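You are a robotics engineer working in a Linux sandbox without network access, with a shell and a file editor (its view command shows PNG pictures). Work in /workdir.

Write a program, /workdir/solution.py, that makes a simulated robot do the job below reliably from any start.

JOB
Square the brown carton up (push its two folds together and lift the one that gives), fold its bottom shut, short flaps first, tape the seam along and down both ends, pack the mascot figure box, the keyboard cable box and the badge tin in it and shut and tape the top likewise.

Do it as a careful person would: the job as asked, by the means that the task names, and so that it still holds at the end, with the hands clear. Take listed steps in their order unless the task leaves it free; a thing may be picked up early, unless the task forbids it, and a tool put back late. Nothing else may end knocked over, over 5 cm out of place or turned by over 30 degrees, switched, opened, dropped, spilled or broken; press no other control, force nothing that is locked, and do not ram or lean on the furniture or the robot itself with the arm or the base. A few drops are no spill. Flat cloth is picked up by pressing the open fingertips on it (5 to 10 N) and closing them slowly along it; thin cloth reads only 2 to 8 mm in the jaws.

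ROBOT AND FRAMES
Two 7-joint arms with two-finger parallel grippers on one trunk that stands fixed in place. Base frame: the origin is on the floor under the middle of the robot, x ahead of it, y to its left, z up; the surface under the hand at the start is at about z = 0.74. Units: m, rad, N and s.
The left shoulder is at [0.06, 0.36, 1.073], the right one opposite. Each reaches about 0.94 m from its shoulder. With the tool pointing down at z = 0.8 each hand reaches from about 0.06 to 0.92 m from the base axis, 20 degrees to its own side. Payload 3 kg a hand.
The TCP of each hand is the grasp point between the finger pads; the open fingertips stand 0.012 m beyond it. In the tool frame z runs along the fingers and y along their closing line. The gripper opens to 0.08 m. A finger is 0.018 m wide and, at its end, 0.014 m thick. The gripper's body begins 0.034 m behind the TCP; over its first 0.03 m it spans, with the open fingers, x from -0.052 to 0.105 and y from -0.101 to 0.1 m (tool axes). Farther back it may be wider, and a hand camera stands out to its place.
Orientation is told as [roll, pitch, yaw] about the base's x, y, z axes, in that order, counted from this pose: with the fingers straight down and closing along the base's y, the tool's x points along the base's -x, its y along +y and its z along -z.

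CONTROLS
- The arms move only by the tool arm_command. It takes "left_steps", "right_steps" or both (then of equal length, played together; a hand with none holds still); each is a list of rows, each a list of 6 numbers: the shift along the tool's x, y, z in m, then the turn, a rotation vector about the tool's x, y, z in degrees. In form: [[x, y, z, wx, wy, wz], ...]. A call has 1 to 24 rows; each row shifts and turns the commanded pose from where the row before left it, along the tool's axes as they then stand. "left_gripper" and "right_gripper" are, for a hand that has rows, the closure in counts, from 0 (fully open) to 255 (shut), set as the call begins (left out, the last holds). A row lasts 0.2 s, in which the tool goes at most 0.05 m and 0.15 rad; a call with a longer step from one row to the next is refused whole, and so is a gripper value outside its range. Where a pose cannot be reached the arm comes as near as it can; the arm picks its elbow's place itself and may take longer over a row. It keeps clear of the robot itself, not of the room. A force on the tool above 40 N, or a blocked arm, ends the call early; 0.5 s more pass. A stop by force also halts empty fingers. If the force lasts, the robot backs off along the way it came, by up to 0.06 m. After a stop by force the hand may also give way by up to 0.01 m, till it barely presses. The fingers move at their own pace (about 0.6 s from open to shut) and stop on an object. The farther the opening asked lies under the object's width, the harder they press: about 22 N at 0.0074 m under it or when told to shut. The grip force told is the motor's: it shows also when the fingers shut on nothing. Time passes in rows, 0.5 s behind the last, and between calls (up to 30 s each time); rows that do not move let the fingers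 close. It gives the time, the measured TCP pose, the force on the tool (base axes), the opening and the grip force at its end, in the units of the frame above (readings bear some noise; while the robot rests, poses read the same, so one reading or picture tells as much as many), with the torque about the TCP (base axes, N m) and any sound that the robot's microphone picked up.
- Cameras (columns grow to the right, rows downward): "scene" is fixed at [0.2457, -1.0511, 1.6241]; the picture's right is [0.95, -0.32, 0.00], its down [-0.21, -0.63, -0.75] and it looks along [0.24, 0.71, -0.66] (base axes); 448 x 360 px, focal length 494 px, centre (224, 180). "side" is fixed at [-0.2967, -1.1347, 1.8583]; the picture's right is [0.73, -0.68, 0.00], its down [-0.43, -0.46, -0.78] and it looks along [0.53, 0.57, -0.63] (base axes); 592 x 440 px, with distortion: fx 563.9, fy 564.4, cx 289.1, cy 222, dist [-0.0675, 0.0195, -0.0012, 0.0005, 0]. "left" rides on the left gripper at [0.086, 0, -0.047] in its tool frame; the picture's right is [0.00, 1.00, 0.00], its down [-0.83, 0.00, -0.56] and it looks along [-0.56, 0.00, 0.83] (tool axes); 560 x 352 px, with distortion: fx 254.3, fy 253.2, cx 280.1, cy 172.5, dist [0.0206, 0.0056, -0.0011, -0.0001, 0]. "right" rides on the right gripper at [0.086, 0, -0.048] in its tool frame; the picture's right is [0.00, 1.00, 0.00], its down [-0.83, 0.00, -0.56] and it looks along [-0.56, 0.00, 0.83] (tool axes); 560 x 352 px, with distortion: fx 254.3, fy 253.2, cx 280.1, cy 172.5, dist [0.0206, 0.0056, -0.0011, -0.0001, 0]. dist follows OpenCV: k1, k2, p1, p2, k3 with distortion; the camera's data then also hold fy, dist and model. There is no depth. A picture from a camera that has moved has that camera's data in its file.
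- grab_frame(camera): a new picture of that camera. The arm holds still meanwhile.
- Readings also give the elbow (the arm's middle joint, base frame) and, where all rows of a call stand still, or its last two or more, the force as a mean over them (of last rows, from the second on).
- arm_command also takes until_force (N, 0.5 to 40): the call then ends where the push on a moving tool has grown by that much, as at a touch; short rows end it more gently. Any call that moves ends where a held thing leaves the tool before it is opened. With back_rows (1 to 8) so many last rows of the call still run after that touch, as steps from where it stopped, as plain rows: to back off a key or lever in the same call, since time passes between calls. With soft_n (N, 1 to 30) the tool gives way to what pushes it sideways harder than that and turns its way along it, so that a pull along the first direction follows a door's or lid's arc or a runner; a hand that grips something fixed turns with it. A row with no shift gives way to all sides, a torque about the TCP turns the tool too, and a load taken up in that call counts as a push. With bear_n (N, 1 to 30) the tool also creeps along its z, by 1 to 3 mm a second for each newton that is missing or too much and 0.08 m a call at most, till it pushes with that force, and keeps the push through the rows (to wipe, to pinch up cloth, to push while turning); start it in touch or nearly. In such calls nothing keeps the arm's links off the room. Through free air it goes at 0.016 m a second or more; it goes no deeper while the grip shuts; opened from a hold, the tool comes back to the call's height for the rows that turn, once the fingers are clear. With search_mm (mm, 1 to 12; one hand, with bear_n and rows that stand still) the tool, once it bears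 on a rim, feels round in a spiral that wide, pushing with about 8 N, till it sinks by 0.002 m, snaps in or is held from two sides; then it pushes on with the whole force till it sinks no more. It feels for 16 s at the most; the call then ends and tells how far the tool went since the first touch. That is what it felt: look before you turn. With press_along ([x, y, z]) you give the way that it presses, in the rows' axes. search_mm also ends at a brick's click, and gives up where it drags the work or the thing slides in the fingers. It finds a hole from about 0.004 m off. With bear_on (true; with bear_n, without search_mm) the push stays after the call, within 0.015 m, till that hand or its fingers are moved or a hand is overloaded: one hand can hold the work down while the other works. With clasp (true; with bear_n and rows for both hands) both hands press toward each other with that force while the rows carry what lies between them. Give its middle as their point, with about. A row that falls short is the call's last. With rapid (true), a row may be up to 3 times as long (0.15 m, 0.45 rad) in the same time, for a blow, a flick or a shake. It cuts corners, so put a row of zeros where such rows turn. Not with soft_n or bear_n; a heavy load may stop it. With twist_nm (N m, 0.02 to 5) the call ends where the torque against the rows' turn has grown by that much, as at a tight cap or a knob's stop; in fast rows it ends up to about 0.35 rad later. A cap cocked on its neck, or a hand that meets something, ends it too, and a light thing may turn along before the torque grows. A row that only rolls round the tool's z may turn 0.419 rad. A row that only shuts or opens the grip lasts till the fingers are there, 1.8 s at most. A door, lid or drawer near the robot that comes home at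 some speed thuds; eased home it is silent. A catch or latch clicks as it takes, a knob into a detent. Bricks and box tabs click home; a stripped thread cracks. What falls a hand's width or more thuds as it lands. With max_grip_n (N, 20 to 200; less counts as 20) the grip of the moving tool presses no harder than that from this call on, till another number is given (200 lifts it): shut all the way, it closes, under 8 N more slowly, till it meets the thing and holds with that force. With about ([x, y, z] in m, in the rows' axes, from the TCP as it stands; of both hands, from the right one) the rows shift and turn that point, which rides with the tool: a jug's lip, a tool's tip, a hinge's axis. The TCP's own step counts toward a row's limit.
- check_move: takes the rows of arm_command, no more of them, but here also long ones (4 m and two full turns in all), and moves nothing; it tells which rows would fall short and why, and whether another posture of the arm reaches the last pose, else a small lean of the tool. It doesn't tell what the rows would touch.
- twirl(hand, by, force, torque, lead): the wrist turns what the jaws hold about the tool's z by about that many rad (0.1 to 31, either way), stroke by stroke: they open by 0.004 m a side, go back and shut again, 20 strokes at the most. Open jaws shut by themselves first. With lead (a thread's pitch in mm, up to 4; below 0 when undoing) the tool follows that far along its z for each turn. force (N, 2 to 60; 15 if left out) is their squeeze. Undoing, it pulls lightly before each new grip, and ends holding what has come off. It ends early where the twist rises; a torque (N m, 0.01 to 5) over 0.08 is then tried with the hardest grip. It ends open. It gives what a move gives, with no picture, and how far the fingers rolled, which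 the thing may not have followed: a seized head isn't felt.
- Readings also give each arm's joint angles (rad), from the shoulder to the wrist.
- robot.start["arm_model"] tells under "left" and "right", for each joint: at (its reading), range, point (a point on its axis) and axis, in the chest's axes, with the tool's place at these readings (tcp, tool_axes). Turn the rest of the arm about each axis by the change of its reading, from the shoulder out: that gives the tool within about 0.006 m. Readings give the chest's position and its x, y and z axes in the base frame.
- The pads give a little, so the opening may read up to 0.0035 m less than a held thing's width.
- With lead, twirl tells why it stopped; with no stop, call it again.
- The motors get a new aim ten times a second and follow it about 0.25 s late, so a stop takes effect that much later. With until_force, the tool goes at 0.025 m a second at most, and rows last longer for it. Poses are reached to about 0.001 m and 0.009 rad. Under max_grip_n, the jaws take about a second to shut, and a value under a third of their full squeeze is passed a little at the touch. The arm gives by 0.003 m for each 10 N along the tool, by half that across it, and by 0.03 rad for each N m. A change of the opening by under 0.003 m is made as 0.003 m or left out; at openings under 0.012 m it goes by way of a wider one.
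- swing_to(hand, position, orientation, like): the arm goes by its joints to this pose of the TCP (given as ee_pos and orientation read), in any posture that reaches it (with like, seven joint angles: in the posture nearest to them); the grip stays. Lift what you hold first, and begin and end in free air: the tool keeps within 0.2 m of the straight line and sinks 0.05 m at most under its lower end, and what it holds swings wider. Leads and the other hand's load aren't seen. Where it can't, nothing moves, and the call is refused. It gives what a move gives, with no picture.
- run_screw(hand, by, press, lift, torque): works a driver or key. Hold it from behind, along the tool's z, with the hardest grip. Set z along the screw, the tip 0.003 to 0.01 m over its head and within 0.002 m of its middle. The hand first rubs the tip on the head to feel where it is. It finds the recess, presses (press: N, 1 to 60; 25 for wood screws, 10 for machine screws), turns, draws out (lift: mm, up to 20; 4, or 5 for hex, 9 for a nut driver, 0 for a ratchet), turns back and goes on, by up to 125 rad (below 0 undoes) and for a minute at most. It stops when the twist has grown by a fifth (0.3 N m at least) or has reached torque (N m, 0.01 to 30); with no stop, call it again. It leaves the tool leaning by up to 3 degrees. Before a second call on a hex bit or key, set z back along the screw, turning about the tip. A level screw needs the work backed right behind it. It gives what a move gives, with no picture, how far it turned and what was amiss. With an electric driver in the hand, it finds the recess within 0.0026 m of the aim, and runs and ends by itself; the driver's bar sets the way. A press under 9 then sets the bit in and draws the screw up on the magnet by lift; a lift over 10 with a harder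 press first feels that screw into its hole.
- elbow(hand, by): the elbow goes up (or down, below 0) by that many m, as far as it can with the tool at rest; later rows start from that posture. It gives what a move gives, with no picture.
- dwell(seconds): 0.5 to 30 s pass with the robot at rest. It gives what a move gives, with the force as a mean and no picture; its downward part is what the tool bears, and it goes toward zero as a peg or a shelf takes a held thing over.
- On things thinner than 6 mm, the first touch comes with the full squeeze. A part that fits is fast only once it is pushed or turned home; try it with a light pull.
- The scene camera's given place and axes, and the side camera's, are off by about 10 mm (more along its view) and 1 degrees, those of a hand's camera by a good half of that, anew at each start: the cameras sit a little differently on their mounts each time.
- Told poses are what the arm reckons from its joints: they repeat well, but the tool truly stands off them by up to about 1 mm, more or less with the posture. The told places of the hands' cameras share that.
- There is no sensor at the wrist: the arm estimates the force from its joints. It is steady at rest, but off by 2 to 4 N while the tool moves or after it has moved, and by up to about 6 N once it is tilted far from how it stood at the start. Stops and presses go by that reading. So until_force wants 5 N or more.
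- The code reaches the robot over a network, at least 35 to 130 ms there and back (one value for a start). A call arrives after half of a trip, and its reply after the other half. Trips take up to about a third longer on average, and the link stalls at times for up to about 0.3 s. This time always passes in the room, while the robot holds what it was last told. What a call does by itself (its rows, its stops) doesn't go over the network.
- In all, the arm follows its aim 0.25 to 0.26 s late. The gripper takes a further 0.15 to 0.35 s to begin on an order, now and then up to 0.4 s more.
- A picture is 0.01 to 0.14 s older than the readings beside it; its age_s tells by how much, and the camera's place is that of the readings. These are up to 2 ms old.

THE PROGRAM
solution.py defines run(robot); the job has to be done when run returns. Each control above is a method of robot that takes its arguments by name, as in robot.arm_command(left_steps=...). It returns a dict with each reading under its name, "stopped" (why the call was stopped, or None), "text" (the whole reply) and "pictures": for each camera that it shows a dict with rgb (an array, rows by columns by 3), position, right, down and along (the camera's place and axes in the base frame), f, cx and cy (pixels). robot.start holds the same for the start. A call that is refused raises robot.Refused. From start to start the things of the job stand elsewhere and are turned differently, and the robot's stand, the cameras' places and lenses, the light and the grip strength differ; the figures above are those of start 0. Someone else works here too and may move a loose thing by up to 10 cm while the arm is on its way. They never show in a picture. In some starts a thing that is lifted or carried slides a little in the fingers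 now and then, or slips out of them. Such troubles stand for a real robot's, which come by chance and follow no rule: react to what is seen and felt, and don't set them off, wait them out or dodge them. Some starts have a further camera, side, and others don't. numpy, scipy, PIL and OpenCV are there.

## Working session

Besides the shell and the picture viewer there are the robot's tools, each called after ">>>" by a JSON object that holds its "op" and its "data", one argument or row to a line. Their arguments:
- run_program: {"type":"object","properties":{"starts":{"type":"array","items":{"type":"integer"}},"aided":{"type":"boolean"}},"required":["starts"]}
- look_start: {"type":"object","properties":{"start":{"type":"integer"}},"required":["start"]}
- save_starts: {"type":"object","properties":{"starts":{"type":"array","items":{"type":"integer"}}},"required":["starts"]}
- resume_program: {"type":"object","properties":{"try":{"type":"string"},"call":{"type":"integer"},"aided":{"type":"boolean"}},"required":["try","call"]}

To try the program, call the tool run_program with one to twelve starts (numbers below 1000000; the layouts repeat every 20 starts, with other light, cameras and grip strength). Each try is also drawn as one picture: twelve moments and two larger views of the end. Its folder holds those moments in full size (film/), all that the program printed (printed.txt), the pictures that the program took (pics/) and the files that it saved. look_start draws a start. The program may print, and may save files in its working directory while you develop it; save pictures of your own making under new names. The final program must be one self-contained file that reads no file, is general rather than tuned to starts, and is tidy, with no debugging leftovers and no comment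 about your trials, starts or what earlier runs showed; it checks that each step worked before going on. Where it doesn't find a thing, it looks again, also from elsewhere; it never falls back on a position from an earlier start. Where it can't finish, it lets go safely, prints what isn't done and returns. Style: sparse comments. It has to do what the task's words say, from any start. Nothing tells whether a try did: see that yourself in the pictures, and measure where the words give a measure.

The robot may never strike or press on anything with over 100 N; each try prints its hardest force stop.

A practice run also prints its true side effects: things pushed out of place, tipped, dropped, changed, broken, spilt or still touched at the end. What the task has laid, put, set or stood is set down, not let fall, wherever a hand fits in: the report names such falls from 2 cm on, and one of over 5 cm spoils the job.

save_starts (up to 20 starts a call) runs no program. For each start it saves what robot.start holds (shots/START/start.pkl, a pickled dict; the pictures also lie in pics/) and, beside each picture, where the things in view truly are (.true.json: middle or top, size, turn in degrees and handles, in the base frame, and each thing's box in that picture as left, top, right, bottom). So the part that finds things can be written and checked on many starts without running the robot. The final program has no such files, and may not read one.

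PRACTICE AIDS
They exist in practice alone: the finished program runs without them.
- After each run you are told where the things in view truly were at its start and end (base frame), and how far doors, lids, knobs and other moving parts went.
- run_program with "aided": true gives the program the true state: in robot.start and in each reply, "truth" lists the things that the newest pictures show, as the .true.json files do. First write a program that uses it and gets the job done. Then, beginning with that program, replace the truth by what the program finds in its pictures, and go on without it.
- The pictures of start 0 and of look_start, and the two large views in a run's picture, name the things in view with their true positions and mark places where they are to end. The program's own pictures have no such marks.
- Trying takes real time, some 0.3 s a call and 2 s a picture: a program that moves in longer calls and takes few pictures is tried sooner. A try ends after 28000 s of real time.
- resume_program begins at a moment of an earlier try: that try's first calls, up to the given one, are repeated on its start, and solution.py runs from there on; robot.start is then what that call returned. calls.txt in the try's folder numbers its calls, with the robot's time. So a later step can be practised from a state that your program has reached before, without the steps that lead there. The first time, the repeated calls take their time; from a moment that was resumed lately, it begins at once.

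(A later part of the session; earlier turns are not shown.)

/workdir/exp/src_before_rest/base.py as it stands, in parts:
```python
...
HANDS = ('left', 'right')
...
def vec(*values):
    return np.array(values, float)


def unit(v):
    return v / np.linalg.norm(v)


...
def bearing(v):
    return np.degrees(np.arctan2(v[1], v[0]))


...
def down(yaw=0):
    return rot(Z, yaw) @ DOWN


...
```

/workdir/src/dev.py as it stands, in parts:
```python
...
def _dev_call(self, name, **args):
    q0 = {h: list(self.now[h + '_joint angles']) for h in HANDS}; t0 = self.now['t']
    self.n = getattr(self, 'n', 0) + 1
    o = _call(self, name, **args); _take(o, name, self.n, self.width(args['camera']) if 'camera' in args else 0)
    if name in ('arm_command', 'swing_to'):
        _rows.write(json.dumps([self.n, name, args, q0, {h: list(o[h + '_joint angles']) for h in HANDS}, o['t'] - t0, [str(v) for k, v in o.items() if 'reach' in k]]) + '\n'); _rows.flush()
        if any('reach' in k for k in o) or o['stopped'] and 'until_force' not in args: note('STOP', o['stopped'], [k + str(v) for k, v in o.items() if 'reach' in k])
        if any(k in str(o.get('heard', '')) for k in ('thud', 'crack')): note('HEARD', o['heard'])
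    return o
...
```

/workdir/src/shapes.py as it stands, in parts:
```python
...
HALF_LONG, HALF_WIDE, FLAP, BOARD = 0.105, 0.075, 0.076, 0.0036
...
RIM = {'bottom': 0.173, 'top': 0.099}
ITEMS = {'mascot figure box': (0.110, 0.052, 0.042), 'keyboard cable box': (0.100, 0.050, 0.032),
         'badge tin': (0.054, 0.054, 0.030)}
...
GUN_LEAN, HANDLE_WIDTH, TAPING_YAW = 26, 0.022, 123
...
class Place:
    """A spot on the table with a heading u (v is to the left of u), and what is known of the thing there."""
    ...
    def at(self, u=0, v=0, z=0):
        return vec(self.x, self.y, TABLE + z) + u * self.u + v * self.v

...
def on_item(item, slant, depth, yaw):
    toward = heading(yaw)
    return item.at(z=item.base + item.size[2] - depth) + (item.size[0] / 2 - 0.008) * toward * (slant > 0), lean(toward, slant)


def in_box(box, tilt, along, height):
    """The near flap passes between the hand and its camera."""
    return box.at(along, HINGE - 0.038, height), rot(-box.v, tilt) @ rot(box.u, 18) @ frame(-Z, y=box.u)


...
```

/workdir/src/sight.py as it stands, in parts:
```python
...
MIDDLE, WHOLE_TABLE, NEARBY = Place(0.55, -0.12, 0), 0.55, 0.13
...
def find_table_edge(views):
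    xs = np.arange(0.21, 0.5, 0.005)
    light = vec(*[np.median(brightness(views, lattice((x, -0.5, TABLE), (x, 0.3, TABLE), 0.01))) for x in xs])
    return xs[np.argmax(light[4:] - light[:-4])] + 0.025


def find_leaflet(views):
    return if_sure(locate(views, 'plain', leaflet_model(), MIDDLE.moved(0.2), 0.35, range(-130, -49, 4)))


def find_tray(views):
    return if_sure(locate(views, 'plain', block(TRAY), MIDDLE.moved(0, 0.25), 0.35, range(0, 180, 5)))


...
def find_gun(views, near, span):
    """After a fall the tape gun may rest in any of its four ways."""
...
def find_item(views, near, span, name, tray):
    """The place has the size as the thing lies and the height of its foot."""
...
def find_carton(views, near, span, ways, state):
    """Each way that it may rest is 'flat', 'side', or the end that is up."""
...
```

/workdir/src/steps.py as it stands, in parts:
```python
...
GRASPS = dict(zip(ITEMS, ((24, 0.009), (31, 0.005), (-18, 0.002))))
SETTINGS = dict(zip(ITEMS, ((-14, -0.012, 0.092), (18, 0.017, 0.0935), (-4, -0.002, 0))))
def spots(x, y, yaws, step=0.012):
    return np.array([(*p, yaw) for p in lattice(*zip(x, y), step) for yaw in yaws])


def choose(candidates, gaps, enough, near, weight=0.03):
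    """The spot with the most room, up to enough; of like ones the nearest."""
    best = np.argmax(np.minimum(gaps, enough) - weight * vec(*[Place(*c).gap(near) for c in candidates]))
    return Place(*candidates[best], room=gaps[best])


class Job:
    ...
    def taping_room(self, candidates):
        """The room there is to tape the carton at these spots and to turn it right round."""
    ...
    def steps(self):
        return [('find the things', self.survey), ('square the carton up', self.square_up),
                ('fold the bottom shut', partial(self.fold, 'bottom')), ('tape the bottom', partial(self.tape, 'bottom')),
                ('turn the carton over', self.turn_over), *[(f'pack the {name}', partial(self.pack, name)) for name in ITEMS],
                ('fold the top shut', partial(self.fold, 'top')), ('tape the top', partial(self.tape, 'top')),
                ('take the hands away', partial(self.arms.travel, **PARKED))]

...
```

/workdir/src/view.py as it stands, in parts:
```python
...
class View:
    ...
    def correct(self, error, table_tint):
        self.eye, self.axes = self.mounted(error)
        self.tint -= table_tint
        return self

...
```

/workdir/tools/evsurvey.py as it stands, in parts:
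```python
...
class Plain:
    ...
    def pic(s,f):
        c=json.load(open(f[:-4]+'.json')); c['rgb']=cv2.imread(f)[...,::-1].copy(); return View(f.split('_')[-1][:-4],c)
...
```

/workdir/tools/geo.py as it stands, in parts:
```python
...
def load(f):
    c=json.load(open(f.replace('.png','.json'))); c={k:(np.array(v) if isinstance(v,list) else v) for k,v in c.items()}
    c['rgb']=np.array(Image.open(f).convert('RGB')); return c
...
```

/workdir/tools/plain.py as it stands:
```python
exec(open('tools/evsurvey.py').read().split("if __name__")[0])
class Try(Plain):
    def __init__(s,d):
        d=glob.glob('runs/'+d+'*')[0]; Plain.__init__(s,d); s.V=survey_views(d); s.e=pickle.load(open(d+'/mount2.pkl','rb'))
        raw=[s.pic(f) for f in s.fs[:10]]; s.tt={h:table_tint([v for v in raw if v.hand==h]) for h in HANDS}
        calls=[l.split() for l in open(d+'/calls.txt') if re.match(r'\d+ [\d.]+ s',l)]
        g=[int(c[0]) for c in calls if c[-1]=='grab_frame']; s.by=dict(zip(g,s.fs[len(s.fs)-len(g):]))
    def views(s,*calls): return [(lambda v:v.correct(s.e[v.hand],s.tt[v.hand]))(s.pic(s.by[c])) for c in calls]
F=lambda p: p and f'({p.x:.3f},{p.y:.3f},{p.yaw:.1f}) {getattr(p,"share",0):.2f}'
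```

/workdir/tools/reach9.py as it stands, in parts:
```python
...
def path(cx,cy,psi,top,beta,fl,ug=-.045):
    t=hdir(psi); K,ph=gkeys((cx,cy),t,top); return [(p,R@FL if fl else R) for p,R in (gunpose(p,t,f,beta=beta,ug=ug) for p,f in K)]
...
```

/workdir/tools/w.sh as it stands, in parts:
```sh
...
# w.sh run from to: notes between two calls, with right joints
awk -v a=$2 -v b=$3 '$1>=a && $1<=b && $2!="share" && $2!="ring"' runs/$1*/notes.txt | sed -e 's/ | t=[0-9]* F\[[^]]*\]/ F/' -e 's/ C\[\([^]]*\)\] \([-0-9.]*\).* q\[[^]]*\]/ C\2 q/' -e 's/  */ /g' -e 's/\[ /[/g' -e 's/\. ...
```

View /workdir/v/b.png

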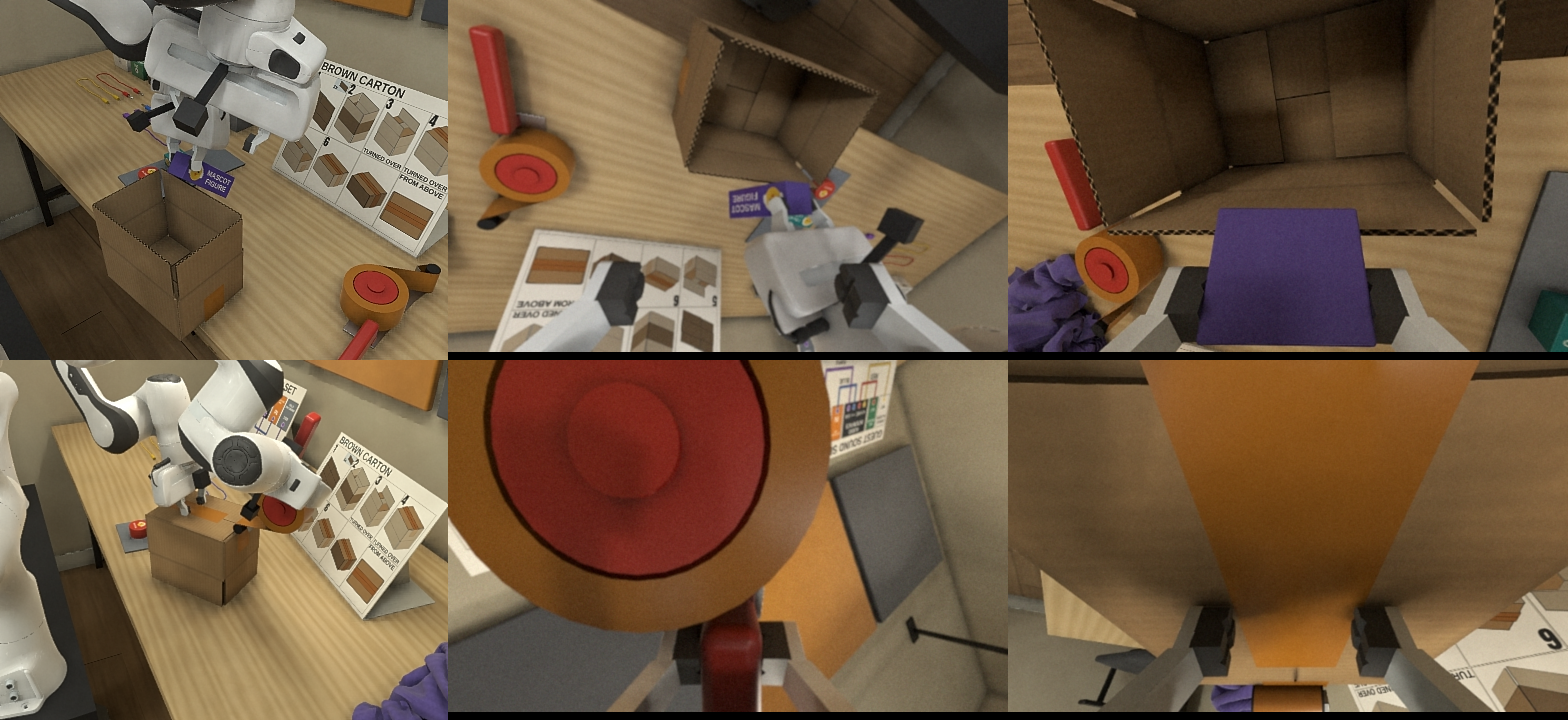

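```bash
cd /workdir && for f in runs/07[3-9]_*/notes.txt runs/08*/notes.txt; do grep -v "share\|ring" $f | grep -B1 -A1 "STOP" | grep -v "^--" | awk -v f=$f '{ match($0,/F\[[^]]*\]/); s=substr($0,RSTART,RLENGTH); print substr(f,6,12), substr($0,1,95), s }' | sed 's/| t=.*\( F\[[^]]*\]\)$/\1/' ; done | grep -B1 -A1 "STOP.*right" | grep -v "^--" | awk 'NR<=60' | cut -c1-160
cat > /tmp/a.py <<'P'
exec(open('tools/plain.py').read()); exec(open('src/steps.py').read())
class R0: start={h+k:v for h in HANDS for k,v in (('_orientation',[0,0,0]),('_ee_pos',[0,0,0]))}
T=Try('097_start127'); J=Job(R0); V=T.V
J.tray,J.leaflet,J.gun,J.edge=find_tray(V),find_leaflet(V),find_gun(V,MIDDLE,WHOLE_TABLE),find_table_edge(V); J.lane=J.gun.y+.29
J.items={n:find_item(V,MIDDLE,WHOLE_TABLE,n,J.tray) for n in ITEMS}
c=spots((0.44, 0.58), J.lane + vec(-0.06, 0.14), (TAPING_YAW,))
for b in ((.5,-.233,123),(0.408,-0.09,109),(0.472,-0.229,122.9),(0.485,-0.245,122.7),(.492,-.252,122.7)):
    J.box=Place(*b,up='bottom'); g=choose(c,J.taping_room(c),.03,J.box); print(b,F(g),round(g.room,4),J.taping_room(J.box.spot))
print('lowest corner under the hand')
for n,(a,b,cc) in ITEMS.items():
    it=Place(.7,.06,90,size=(a,b,cc),base=0); p,R=on_item(it,*GRASPS[n],90); C=np.array([it.at(u*a/2,v*b/2,z*cc) for u in (-1,1) for v in (-1,1) for z in (0,1)]); L=(C-p)@R
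    for nm,R2 in (('down',down(-60)),('in_box',in_box(Place(.52,-.18,88),*SETTINGS[n][:2],.27)[1])): print(n,nm,round(.27+(L@R2.T)[:,2].min()-RIM['top']-FLAP,4))
P
python3 /tmp/a.py
```

```text
074_start23/ 519 HOLD 0 [24.6  0.7 -0.  -1.1] true [26.7  3.6  2.1]  F[-2. -0.  2.]
074_start23/ 521 STOP None ['right hand out of reach, approached as far as the arm canrow 11 (row 11: joint  F[-0. -0.  2.]
074_start23/ 523 HOLD 0 [25.8  0.6 -0.  -1.1] true [27.7  3.3  2.4]  F[0. 1. 2.]
074_start23/ 545 HOLD 0 [24.8 -0.4 -0.  -1. ] true [26.8  3.   1.1]  F[-1. -2.  2.]
074_start23/ 547 STOP None ['right hand out of reach, approached as far as the arm canrow 11 (row 11: joint  F[-1. -2.  1.]
074_start23/ 549 HOLD 0 [25.   0.1 -0.  -1. ] true [27.1  3.   1.3]  F[-1. -2.  1.]
074_start23/ 571 HOLD 0 [24.5 -0.5 -0.  -1. ] true [26.   3.5  0.5]  F[-0.  0.  3.]
074_start23/ 573 STOP None ['right hand out of reach, approached as far as the arm canrow 11 (row 11: joint  F[-1.  1.  2.]
074_start23/ 575 HOLD 0 [24.6 -0.4 -0.  -1.2] true [25.7  2.1  0.8]  F[-1.  1.  2.]
074_start23/ 597 HOLD 0 [24.4  0.6 -0.  -1. ] true [26.1  3.5  1.4]  F[-1. -0.  0.]
074_start23/ 599 STOP stopped in row 24 (right hand): the held thing left the tool; the commanded pose is no F[-1. -0.  1.]
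074_start23/ 604 SPOT tape gun (0.686,-0.393,-142) err -54,-51,-86.8  F[-2.  1.  1.]
074_start24/ 156 roll [-106.     4.5  -22. ] rip, ripriprip [ 1.2 -4.9  3.6]  F[-0.  4. 18.]
074_start24/ 157 STOP stopped in row 11 (right hand): the force on the tool passed its limit at 43 N (the re F[1. 2. 5.]
074_start24/ 163 HOLD 0 [26.4  0.8 -0.   0. ] true [26.6  3.6  2.2]  F[1. 1. 1.]
074_start24/ 204 roll [-106.     4.5  -22. ] rip, ripriprip [ 0.5 -5.   3.6]  F[-2.  4. 17.]
074_start24/ 205 STOP stopped in row 11 (right hand): the force on the tool passed its limit at 44 N (the re F[2. 2. 2.]
074_start24/ 211 HOLD 0 [26.6 -0.1 -0.   0. ] true [26.4  3.1  1.2]  F[1. 2. 1.]
074_start24/ 332 roll [-106.     4.5  -22. ] rip, ripriprip [ 1.2 -4.   3.3]  F[-3.  6. 17.]
074_start24/ 333 STOP stopped in row 10 (right hand): the force on the tool passed its limit at 46 N (the re F[2. 0. 2.]
074_start24/ 339 HOLD 0 [26.2 -0.3 -0.  -0. ] true [26.7  4.4  1.5]  F[ 0.  1. -0.]
074_start24/ 380 roll [-106.     4.5  -22. ] ripriprip [ 0.9 -3.7  4.1]  F[-2.  5. 16.]
074_start24/ 381 STOP stopped in row 10 (right hand): the force on the tool passed its limit at 43 N (the re F[1. 2. 2.]
074_start24/ 387 HOLD 0 [27.   2.5 -0.  -0. ] true [27.6  4.7  3.6]  F[0. 0. 0.]
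074_start25/ 140 HOLD 0 [27.  -0.3 -0.   0.7] true [26.   1.  -0.2]  F[-1. -1.  0.]
074_start25/ 141 STOP stopped in row 4 (right hand): the held thing left the tool; the commanded pose is now F[-1. -0. -1.]
074_start25/ 141 TROUBLE stopped in row 4 (right hand): the held thing left the tool; the commanded pose is  F[-1. -0. -1.]
074_start26/ 611 roll [-106.     4.5  -22. ] ripriprip [ 1.9 -5.1  2.9]  F[-1.  1. 13.]
074_start26/ 612 STOP stopped in row 12 (right hand): the force on the tool passed its limit at 42 N (the re F[0. 2. 2.]
074_start26/ 618 HOLD 0 [26.6 -0.7 -0.  -0. ] true [25.7  0.7 -0.4]  F[3. 0. 0.]
074_start28/ 520 roll [-106.     4.5  -22. ] rip, ripriprip [ 0.8 -3.8  2.8]  F[-2.  4. 15.]
074_start28/ 521 STOP stopped in row 12 (right hand): the force on the tool passed its limit at 42 N (the re F[ 2. -1.  0.]
074_start28/ 527 HOLD 0 [31.4  0.6  0.   0.9] true [31.1  2.9  1.4]  F[-0. -1. -1.]
074_start29/ 535 roll [-106.     4.5  -22. ] rip, ripriprip [ 0.5 -3.8  3.6]  F[-0.  4. 16.]
074_start29/ 536 STOP stopped in row 12 (right hand): the force on the tool passed its limit at 44 N (the re F[2. 0. 0.]
074_start29/ 542 HOLD 0 [24.3 -0.3  0.  -0.2] true [24.9  2.2  0.3]  F[ 4. -0. -1.]
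074_start29/ 583 roll [-106.     4.5  -22. ] rip, ripriprip [ 0.6 -3.   3.4]  F[-1.  4. 16.]
074_start29/ 584 STOP stopped in row 12 (right hand): the force on the tool passed its limit at 42 N (the re F[ 4. -0.  1.]
074_start29/ 590 HOLD 0 [27.7  0.2  0.  -0.1] true [28.5  2.9  0.6]  F[ 3. -1. -0.]
074_start31/ 470 HOLD 0 [27.1  0.6  0.   1. ] true [27.2  3.   2.6]  F[-0.  1. -0.]
074_start31/ 471 STOP stopped in row 4 (right hand): the held thing left the tool; the commanded pose is now F[1. 0. 0.]
074_start31/ 471 TROUBLE stopped in row 4 (right hand): the held thing left the tool; the commanded pose is  F[1. 0. 0.]
074_start31/ 505 roll [-50.    3.5 -18. ] ripripriprip, rip [-0.1  0.3  2.3]  F[-1.  2. 16.]
074_start31/ 507 STOP None ['right hand out of reach, approached as far as the arm canrow 6 (row 6: joint 6  F[-1.  2. 10.]
074_start31/ 513 HOLD 0 [27.3  0.1  0.   0.9] true [26.7  1.8  1.9]  F[0. 0. 0.]
074_start31/ 607 roll [-50.    3.5 -18. ] ripripriprip, rip [-0.7  0.5  2.1]  F[-4.  4. 18.]
074_start31/ 609 STOP None ['right hand out of reach, approached as far as the arm canrow 5 (row 5: joint 6  F[-2.  2. 11.]
074_start31/ 615 HOLD 0 [27.2  0.3  0.   0.8] true [26.3  2.3  1.6]  F[ 2.  0. -0.]
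074_start35/ 590 HOLD 0 [27.1  0.8 -0.   0.1] true [25.8  1.3  0.5]  F[ 0.  0. -0.]
074_start35/ 591 STOP stopped in row 4 (right hand): the held thing left the tool; the commanded pose is now F[-1. -0. -0.]
074_start35/ 591 TROUBLE stopped in row 4 (right hand): the held thing left the tool; the commanded pose is  F[-1. -0. -0.]
076_start33/ 569 parted snap  F[-2. -1.  8.]
076_start33/ 571 STOP stopped in row 7 (right hand): the held thing left the tool; the commanded pose is now F[ 0. -0.  0.]
076_start33/ 571 TROUBLE stopped in row 7 (right hand): the held thing left the tool; the commanded pose is  F[ 0. -0.  0.]
076_start39/ 152 HOLD 0 [27.5  0.3 -0.   0.1] true [27.1  3.3  2.3]  F[ 0. -1.  1.]
076_start39/ 153 STOP stopped in row 4 (right hand): the held thing left the tool; the commanded pose is now F[ 1. -2.  1.]
076_start39/ 157 SPOT tape gun None ?  F[2. 0. 1.]
076_start39/ 261 HOLD 0 [26.9  1.2 -0.   0. ] true [26.4  3.9  3.9]  F[ 2. -1. -1.]
076_start39/ 262 STOP stopped in row 4 (right hand): the held thing left the tool; the commanded pose is now F[ 2. -0. -1.]
076_start39/ 266 SPOT tape gun None ?  F[ 2.  0. -0.]
(0.5, -0.233, 123) (0.510,-0.228,123.0) 0.00 0.0329 [0.02]
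(0.408, -0.09, 109) (0.510,-0.204,123.0) 0.00 0.0297 [-0.01]
(0.472, -0.229, 122.9) (0.510,-0.228,123.0) 0.00 0.0329 [-0.]
(0.485, -0.245, 122.7) (0.510,-0.240,123.0) 0.00 0.0311 [0.01]
(0.492, -0.252, 122.7) (0.510,-0.240,123.0) 0.00 0.0311 [0.01]
lowest corner under the hand
mascot figure box down 0.0234
mascot figure box in_box -0.0013
keyboard cable box down 0.0245
keyboard cable box in_box 0.0044
badge tin down 0.06
badge tin in_box 0.0652
```

```bash
cd /workdir && for r in 096_start118 087_start114 087_start121; do grep -E " (turned|taping|====) |SPOT carton" runs/$r/notes.txt | sed -e 's/ C\[.*//' -e 's/| t=[0-9]* //' | awk '/tapeB|tapeT/{p=1} /flip|park/{p=0} p' | cut -c1-130 | head -24; done
```

```text
114 ==== tapeB F[-1.  0.  0.][1. 1. 0.]
117 SPOT carton (0.481,-0.111,89) err 1,1,0.4 F[-0. -1. -1.][1. 1. 0.]
117 taping (0.487,-0.113,123) 0.037 0.031 F[-0. -1. -1.][1. 1. 0.]
123 turned [-1.5  2.9 -1.2] [ 2.4 -3.9  1. ] F[-7.  9. -0.][  6. -10.   1.]
131 SPOT carton (0.492,-0.108,123) err 2,-0,-0.0 F[ 1. -0. -2.][ 1.  0. -1.]
131 taping (0.487,-0.113,123) 0.037 0.042 F[ 1. -0. -2.][ 1.  0. -1.]
189 SPOT carton (0.492,-0.107,123) err 2,0,-0.1 F[-1.  1. -1.][-0. -1. -2.]
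189 taping (0.487,-0.102,123) 0.037 0.042 F[-1.  1. -1.][-0. -1. -2.]
195 turned [5.1 4.2 0.2] [-2.9 -1.5 -1.1] F[ 9.  7. -2.][-10.  -8.   2.]
203 SPOT carton (0.478,-0.090,33) err -0,1,0.1 F[-1.  2.  0.][ 0.  0. -0.]
209 turned [4.9 3.7 0.2] [-3.  -2.  -0.7] F[11.  7. -1.][-10.  -7.   1.]
217 SPOT carton (0.479,-0.092,123) err 3,1,0.1 F[-1. -1. -0.][-0. -0.  0.]
217 taping (0.487,-0.102,123) 0.037 0.029 F[-1. -1. -0.][-0. -0.  0.]
275 SPOT carton (0.480,-0.093,123) err 2,1,0.1 F[ 0. -0. -0.][ 0. -2. -1.]
114 ==== tapeB F[ 0.  1. -3.][ 1. -0.  0.]
117 SPOT carton (0.530,-0.165,92) err -1,1,-0.5 F[-0.  0. -2.][0. 1. 1.]
117 taping (0.533,-0.164,123) 0.033 0.006 F[-0.  0. -2.][0. 1. 1.]
123 turned [-1.5  2.9  0. ] [ 1.8 -4.3  1.3] F[-4.  7. -1.][ 5. -8.  2.]
131 SPOT carton (0.538,-0.160,122) err 1,1,-0.6 F[-1.  1. -1.][-0. -0.  1.]
131 taping (0.533,-0.164,123) 0.033 0.038 F[-1.  1. -1.][-0. -0.  1.]
188 SPOT carton (0.538,-0.159,122) err 2,1,-0.7 F[ 2.  2. -1.][ 1. -1. -0.]
188 taping (0.533,-0.164,123) 0.033 0.038 F[ 2.  2. -1.][ 1. -1. -0.]
194 turned [ 4.7  5.3 -0.7] [-3.1 -1.7 -0.4] F[9. 8. 0.][-9. -8.  2.]
202 SPOT carton (0.518,-0.142,32) err -1,-0,0.5 F[ 2. -0. -0.][ 1. -0. -0.]
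208 turned [5.1 5.1 0.3] [-3.2 -1.9 -0.4] F[10. 10. -0.][-8. -8.  1.]
216 SPOT carton (0.520,-0.144,122) err 3,1,-0.8 F[ 1.  1. -2.][ 0. -2.  2.]
216 taping (0.533,-0.140,123) 0.033 0.020 F[ 1.  1. -2.][ 0. -2.  2.]
273 SPOT carton (0.520,-0.144,122) err 3,1,-0.8 F[ 0.  1. -2.][-0. -0.  0.]
451 ==== tapeT F[ 0.  0. -0.][ 0. -0. -0.]
454 SPOT carton (0.529,-0.156,92) err -0,1,0.0 F[ 1. -0. -1.][-0. -1. -1.]
454 taping (0.533,-0.152,123) 0.033 0.012 F[ 1. -0. -1.][-0. -1. -1.]
460 turned [-1.8  2.3 -1.1] [ 1.6 -4.2  0.2] F[-4.  6. -3.][ 4. -6.  0.]
468 SPOT carton (0.527,-0.155,122) err 0,0,-0.8 F[ 2.  1. -2.][-0. -1. -1.]
468 taping (0.533,-0.152,123) 0.033 0.027 F[ 2.  1. -2.][-0. -1. -1.]
525 SPOT carton (0.526,-0.155,122) err 0,1,-0.6 F[-1. -0. -1.][ 1. -1.  1.]
525 taping (0.533,-0.152,123) 0.033 0.026 F[-1. -0. -1.][ 1. -1.  1.]
531 turned [4.3 4.7 0.4] [-3.9 -1.3 -0.1] F[ 8.  6. -1.][-6. -7. -0.]
539 SPOT carton (0.515,-0.125,32) err -1,-0,0.3 F[ 2.  0. -2.][ 2.  1. -1.]
101 ==== tapeB F[-1. -2.  0.][ 1. -1. -1.]
104 SPOT carton (0.545,-0.136,92) err 2,-2,-0.1 F[-1. -0.  1.][ 1. -1. -1.]
104 taping (0.545,-0.134,123) 0.045 0.013 F[-1. -0.  1.][ 1. -1. -1.]
110 turned [-1.2  3.7 -1.3] [ 2.1 -4.1  1. ] F[-6.  9. -0.][  6. -10.  -1.]
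118 SPOT carton (0.551,-0.129,123) err 1,-3,0.1 F[-0. -0.  0.][ 2. -1. -1.]
118 taping (0.557,-0.134,123) 0.057 0.051 F[-0. -0.  0.][ 2. -1. -1.]
175 SPOT carton (0.551,-0.129,123) err 1,-2,-0.1 F[-1. -1.  0.][ 1.  0. -1.]
175 taping (0.545,-0.134,123) 0.045 0.051 F[-1. -1.  0.][ 1.  0. -1.]
181 turned [5.  4.9 0.3] [-3.3 -1.3 -0.3] F[10.  5. -0.][-8. -7.  0.]
189 SPOT carton (0.539,-0.121,33) err 3,0,-0.4 F[-0. -1. -0.][ 0. -1. -1.]
195 turned [5.  5.1 0.3] [-3.6 -1.7 -0.9] F[10.  6.  0.][-9. -8.  1.]
203 SPOT carton (0.540,-0.123,123) err 2,-1,0.0 F[-1. -2.  0.][ 1.  0. -0.]
203 taping (0.545,-0.122,123) 0.045 0.040 F[-1. -2.  0.][ 1.  0. -0.]
260 SPOT carton (0.540,-0.124,123) err 1,-1,0.1 F[-0. -1.  0.][ 1. -0. -1.]
```

```bash
cd /workdir && cat > /tmp/a.py <<'P'
exec(open('tools/plain.py').read())
T=Try('097_start127')
for c in (215,312,326,340,354,417,431,487,501):
    e=[vec(*json.load(open(T.by[k][:-4]+'.json'))['position']) for k in (c,c+1)]
    u=unit((e[0]-e[1])*vec(1,1,0)); m=(e[0]+e[1])/2-0.1*np.cross(Z,u); print(c,m[:2].round(3).tolist(),round(bearing(u),1))
P
python3 /tmp/a.py; awk '$1>=326 && $1<=342' runs/097_start127/calls.txt | tr '\n' ';' | sed 's/ s / /g; s/arm_command/ac/g; s/grab_frame/G/g; s/swing_to/sw/g'; grep -n "def toward" -A4 src/shapes.py; grep -n "class Place" -A22 src/shapes.py
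```

```text
215 [0.509, -0.228] 113.0
312 [0.509, -0.204] 113.1
326 [0.509, -0.204] 113.0
340 [0.509, -0.204] 113.0
354 [0.509, -0.204] 113.0
417 [0.509, -0.227] 113.0
431 [0.509, -0.228] 113.0
487 [0.509, -0.24] 113.1
501 [0.509, -0.24] 113.0
326 525.3 G;327 525.5 G;328 528.2 sw;329 529.5 sw;330 531.0 ac;331 532.8 ac;332 534.2 ac;333 535.7 ac;334 536.9 ac;335 538.9 ac;336 539.9 ac;337 541.8 sw;338 543.1 sw;339 544.4 ac;340 544.5 G;341 544.6 G;342 547.4 sw;35:    def toward(self, other, k):
36-        return Place(self.x + k * (other.x - self.x), self.y + k * (other.y - self.y),
37-                     self.yaw + k * wrap(other.yaw - self.yaw))
38-
39-    def gap(self, other, period=360):
20:class Place:
21-    """A spot on the table with a heading u (v is to the left of u), and what is known of the thing there."""
22-
23-    def __init__(self, x, y, yaw, **traits):
24-        self.x, self.y, self.yaw = x, y, yaw
25-        self.__dict__.update(traits)
26-        self.u, self.v = heading(yaw), heading(yaw + 90)
27-        self.spot = np.array([[x, y, yaw]], float)
28-
29-    def at(self, u=0, v=0, z=0):
30-        return vec(self.x, self.y, TABLE + z) + u * self.u + v * self.v
31-
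32-    def moved(self, u=0, v=0, turn=0):
33-        return Place(*self.at(u, v)[:2], self.yaw + turn)
34-
35-    def toward(self, other, k):
36-        return Place(self.x + k * (other.x - self.x), self.y + k * (other.y - self.y),
37-                     self.yaw + k * wrap(other.yaw - self.yaw))
38-
39-    def gap(self, other, period=360):
40-        return np.hypot(self.x - other.x, self.y - other.y) + 0.002 * abs(wrap(self.yaw - other.yaw, period))
41-
42-
```

```bash
cd /workdir && for f in runs/07[89]_*/notes.txt runs/08[0-47]*/notes.txt; do grep -E " (held|fetch|fetched|STOP|HOLD|laid) " $f | awk -v f=$f '{ match($0,/F\[[^]]*\]/); s=substr($0,RSTART,RLENGTH); print substr(f,6,12), $1,$2,$3, s }' | grep -A3 -B1 " fetch " ; done | grep -v "^--" | grep -E "fetch" | head -24; cat tools/res.sh
cat > /tmp/a.py <<'P'
exec(open('tools/plain.py').read())
T=Try('097_start126')
for r in ('098_start126','099_start126'):
    fs=sorted(glob.glob(f'runs/{r}/pics/*right.png'),key=lambda f:int(os.path.basename(f).split('_')[0]))
    for f in fs[:3]:
        v=T.pic(f); v.correct(T.e['right'],T.tt['right']); NOTES.clear(); t0=time.time()
        print(f,F(find_carton([v],Place(.52,-.181,88.4),NEARBY,('top',),'open')),[round(n[2],2) for n in NOTES],round(time.time()-t0,1))
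P
python3 /tmp/a.py
```

```text
078_start21/ 183 fetch 90 F[ 1. -1. -1.]
078_start21/ 187 fetched [-0. F[ 0. -1.  0.]
078_start21/ 338 fetch 90 F[ 1. -0. -1.]
078_start21/ 342 fetched [1. F[ 1.  0. -1.]
078_start21/ 356 fetch 0 F[ 0. -0. -2.]
078_start21/ 360 fetched [-0.1 F[-0.  0. -1.]
078_start22/ 201 fetch 90 F[ 0. -1. -0.]
078_start22/ 206 fetched [ F[-0. -1.  1.]
078_start22/ 220 fetch 0 F[-0. -1.  0.]
078_start22/ 224 fetched [ F[-0. -1.  0.]
078_start22/ 305 fetch 0 F[-0. -0.  0.]
078_start22/ 310 fetched [ F[-0. -1.  0.]
078_start22/ 400 fetch 0 F[-1. -1.  1.]
078_start22/ 405 fetched [ F[-1. -0.  0.]
078_start24/ 189 fetch 90 F[ 0. -0.  0.]
078_start24/ 194 fetched [ F[1. 1. 0.]
078_start24/ 208 fetch 0 F[1. 1. 2.]
078_start24/ 212 fetched [ F[2. 2. 1.]
078_start24/ 267 fetch 0 F[ 0.  1. -0.]
078_start24/ 272 fetched [ F[0. 2. 0.]
078_start24/ 347 fetch 0 F[1. 1. 0.]
078_start24/ 352 fetched [ F[0. 0. 0.]
078_start26/ 168 fetch 0 F[ 1. -1.  0.]
078_start26/ 174 fetched [ F[ 0. -0. -1.]
#!/bin/bash
# res.sh RUN STAGE [UNTIL]: appends the saved state to solution.py, prints the call to resume from
python3 - "$@" <<'P'
import sys,glob,pickle,base64
f=sorted(glob.glob(f'runs/{sys.argv[1]}*/state_{sys.argv[2]}.pkl'))[-1]; b=open(f,'rb').read()
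open('solution.py','a').write(f"\nRESUME = {base64.b64encode(b)!r}\nUNTIL = {(sys.argv[3:] or [None])[0]!r}\n"); print(f.split('/')[1], 'call', pickle.loads(b)[1])
P
runs/098_start126/pics/389_right.png (0.520,-0.180,88.0) 0.88 [np.float64(0.88)] 0.5
runs/098_start126/pics/391_right.png (0.520,-0.179,88.0) 0.87 [np.float64(0.87)] 0.9
runs/098_start126/pics/395_right.png (0.520,-0.181,89.1) 0.75 [np.float64(0.75)] 0.5
runs/099_start126/pics/393_right.png (0.407,-0.230,97.1) 0.87 [np.float64(0.87)] 1.0
runs/099_start126/pics/397_right.png (0.399,-0.232,98.8) 0.87 [np.float64(0.87)] 1.0
runs/099_start126/pics/401_right.png None [np.float64(0.52)] 3.0
```

```bash
cd /workdir && for f in runs/096_*/notes.txt runs/087_start117/notes.txt; do grep -E " (held|fetch|fetched|STOP|HOLD|laid|TROUBLE) " $f | awk -v f=$f '{ match($0,/F\[[^]]*\]/); s=substr($0,RSTART,RLENGTH); print substr(f,6,12), $1,$2,$3,$4,$5, s }' | head -16; done
```

```text
096_start118 137 held [ 0.6 -0.6 F[-1.  1. 14.]
096_start118 150 HOLD 0 [27.1 1.9 F[-2.  1. 14.]
096_start118 154 HOLD 2 [26.9 1.1 F[-2.  1. 15.]
096_start118 169 HOLD 0 [27.5 1.3 F[-1. -1.  1.]
096_start118 171 laid [-32.7 -21. 36.2] F[-1. -1. -0.]
096_start118 223 held [ 0. -0.2 F[-6.  5. 16.]
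096_start118 236 HOLD 0 [26.6 1.2 F[-4.  4. 16.]
096_start118 240 HOLD 2 [29.3 0.3 F[-5.  4. 16.]
096_start118 255 HOLD 0 [29.3 -0. F[-2.  1. -0.]
096_start118 257 laid [-34.9 -21.6 35.7] F[-1.  1.  0.]
087_start117 124 held [ 0.1 -0.7 F[-1.  5. 17.]
087_start117 137 HOLD 0 [26.5 -0.8 F[ 0.  4. 17.]
087_start117 141 HOLD 2 [28.8 -1.2 F[ 0.  4. 17.]
087_start117 157 HOLD 0 [29.5 -1.6 F[2. 0. 3.]
087_start117 159 laid [-38.7 -16.7 36.4] F[1. 1. 2.]
087_start117 211 held [ 0.3 -0.4 F[-2.  4. 17.]
087_start117 224 HOLD 0 [26.5 -0.4 F[-2.  3. 17.]
087_start117 228 HOLD 2 [28. -0.6 F[-2.  3. 17.]
087_start117 243 HOLD 0 [28.5 -1.3 F[ 2. -1.  3.]
087_start117 245 laid [-38.7 -17.3 36.2] F[ 3. -1.  3.]
087_start117 466 held [ 0. -0.4 F[-1.  6. 20.]
087_start117 479 HOLD 0 [26.8 -1.2 F[ 0.  4. 20.]
087_start117 483 HOLD 2 [26.7 -1.3 F[ 0.  3. 20.]
087_start117 498 HOLD 0 [27.6 -2.3 F[1. 2. 2.]
087_start117 500 laid [-40.1 -17.3 36.7] F[-0.  1.  1.]
087_start117 552 held [-0.2 0.3 7.7] F[-2.  6. 20.]
```

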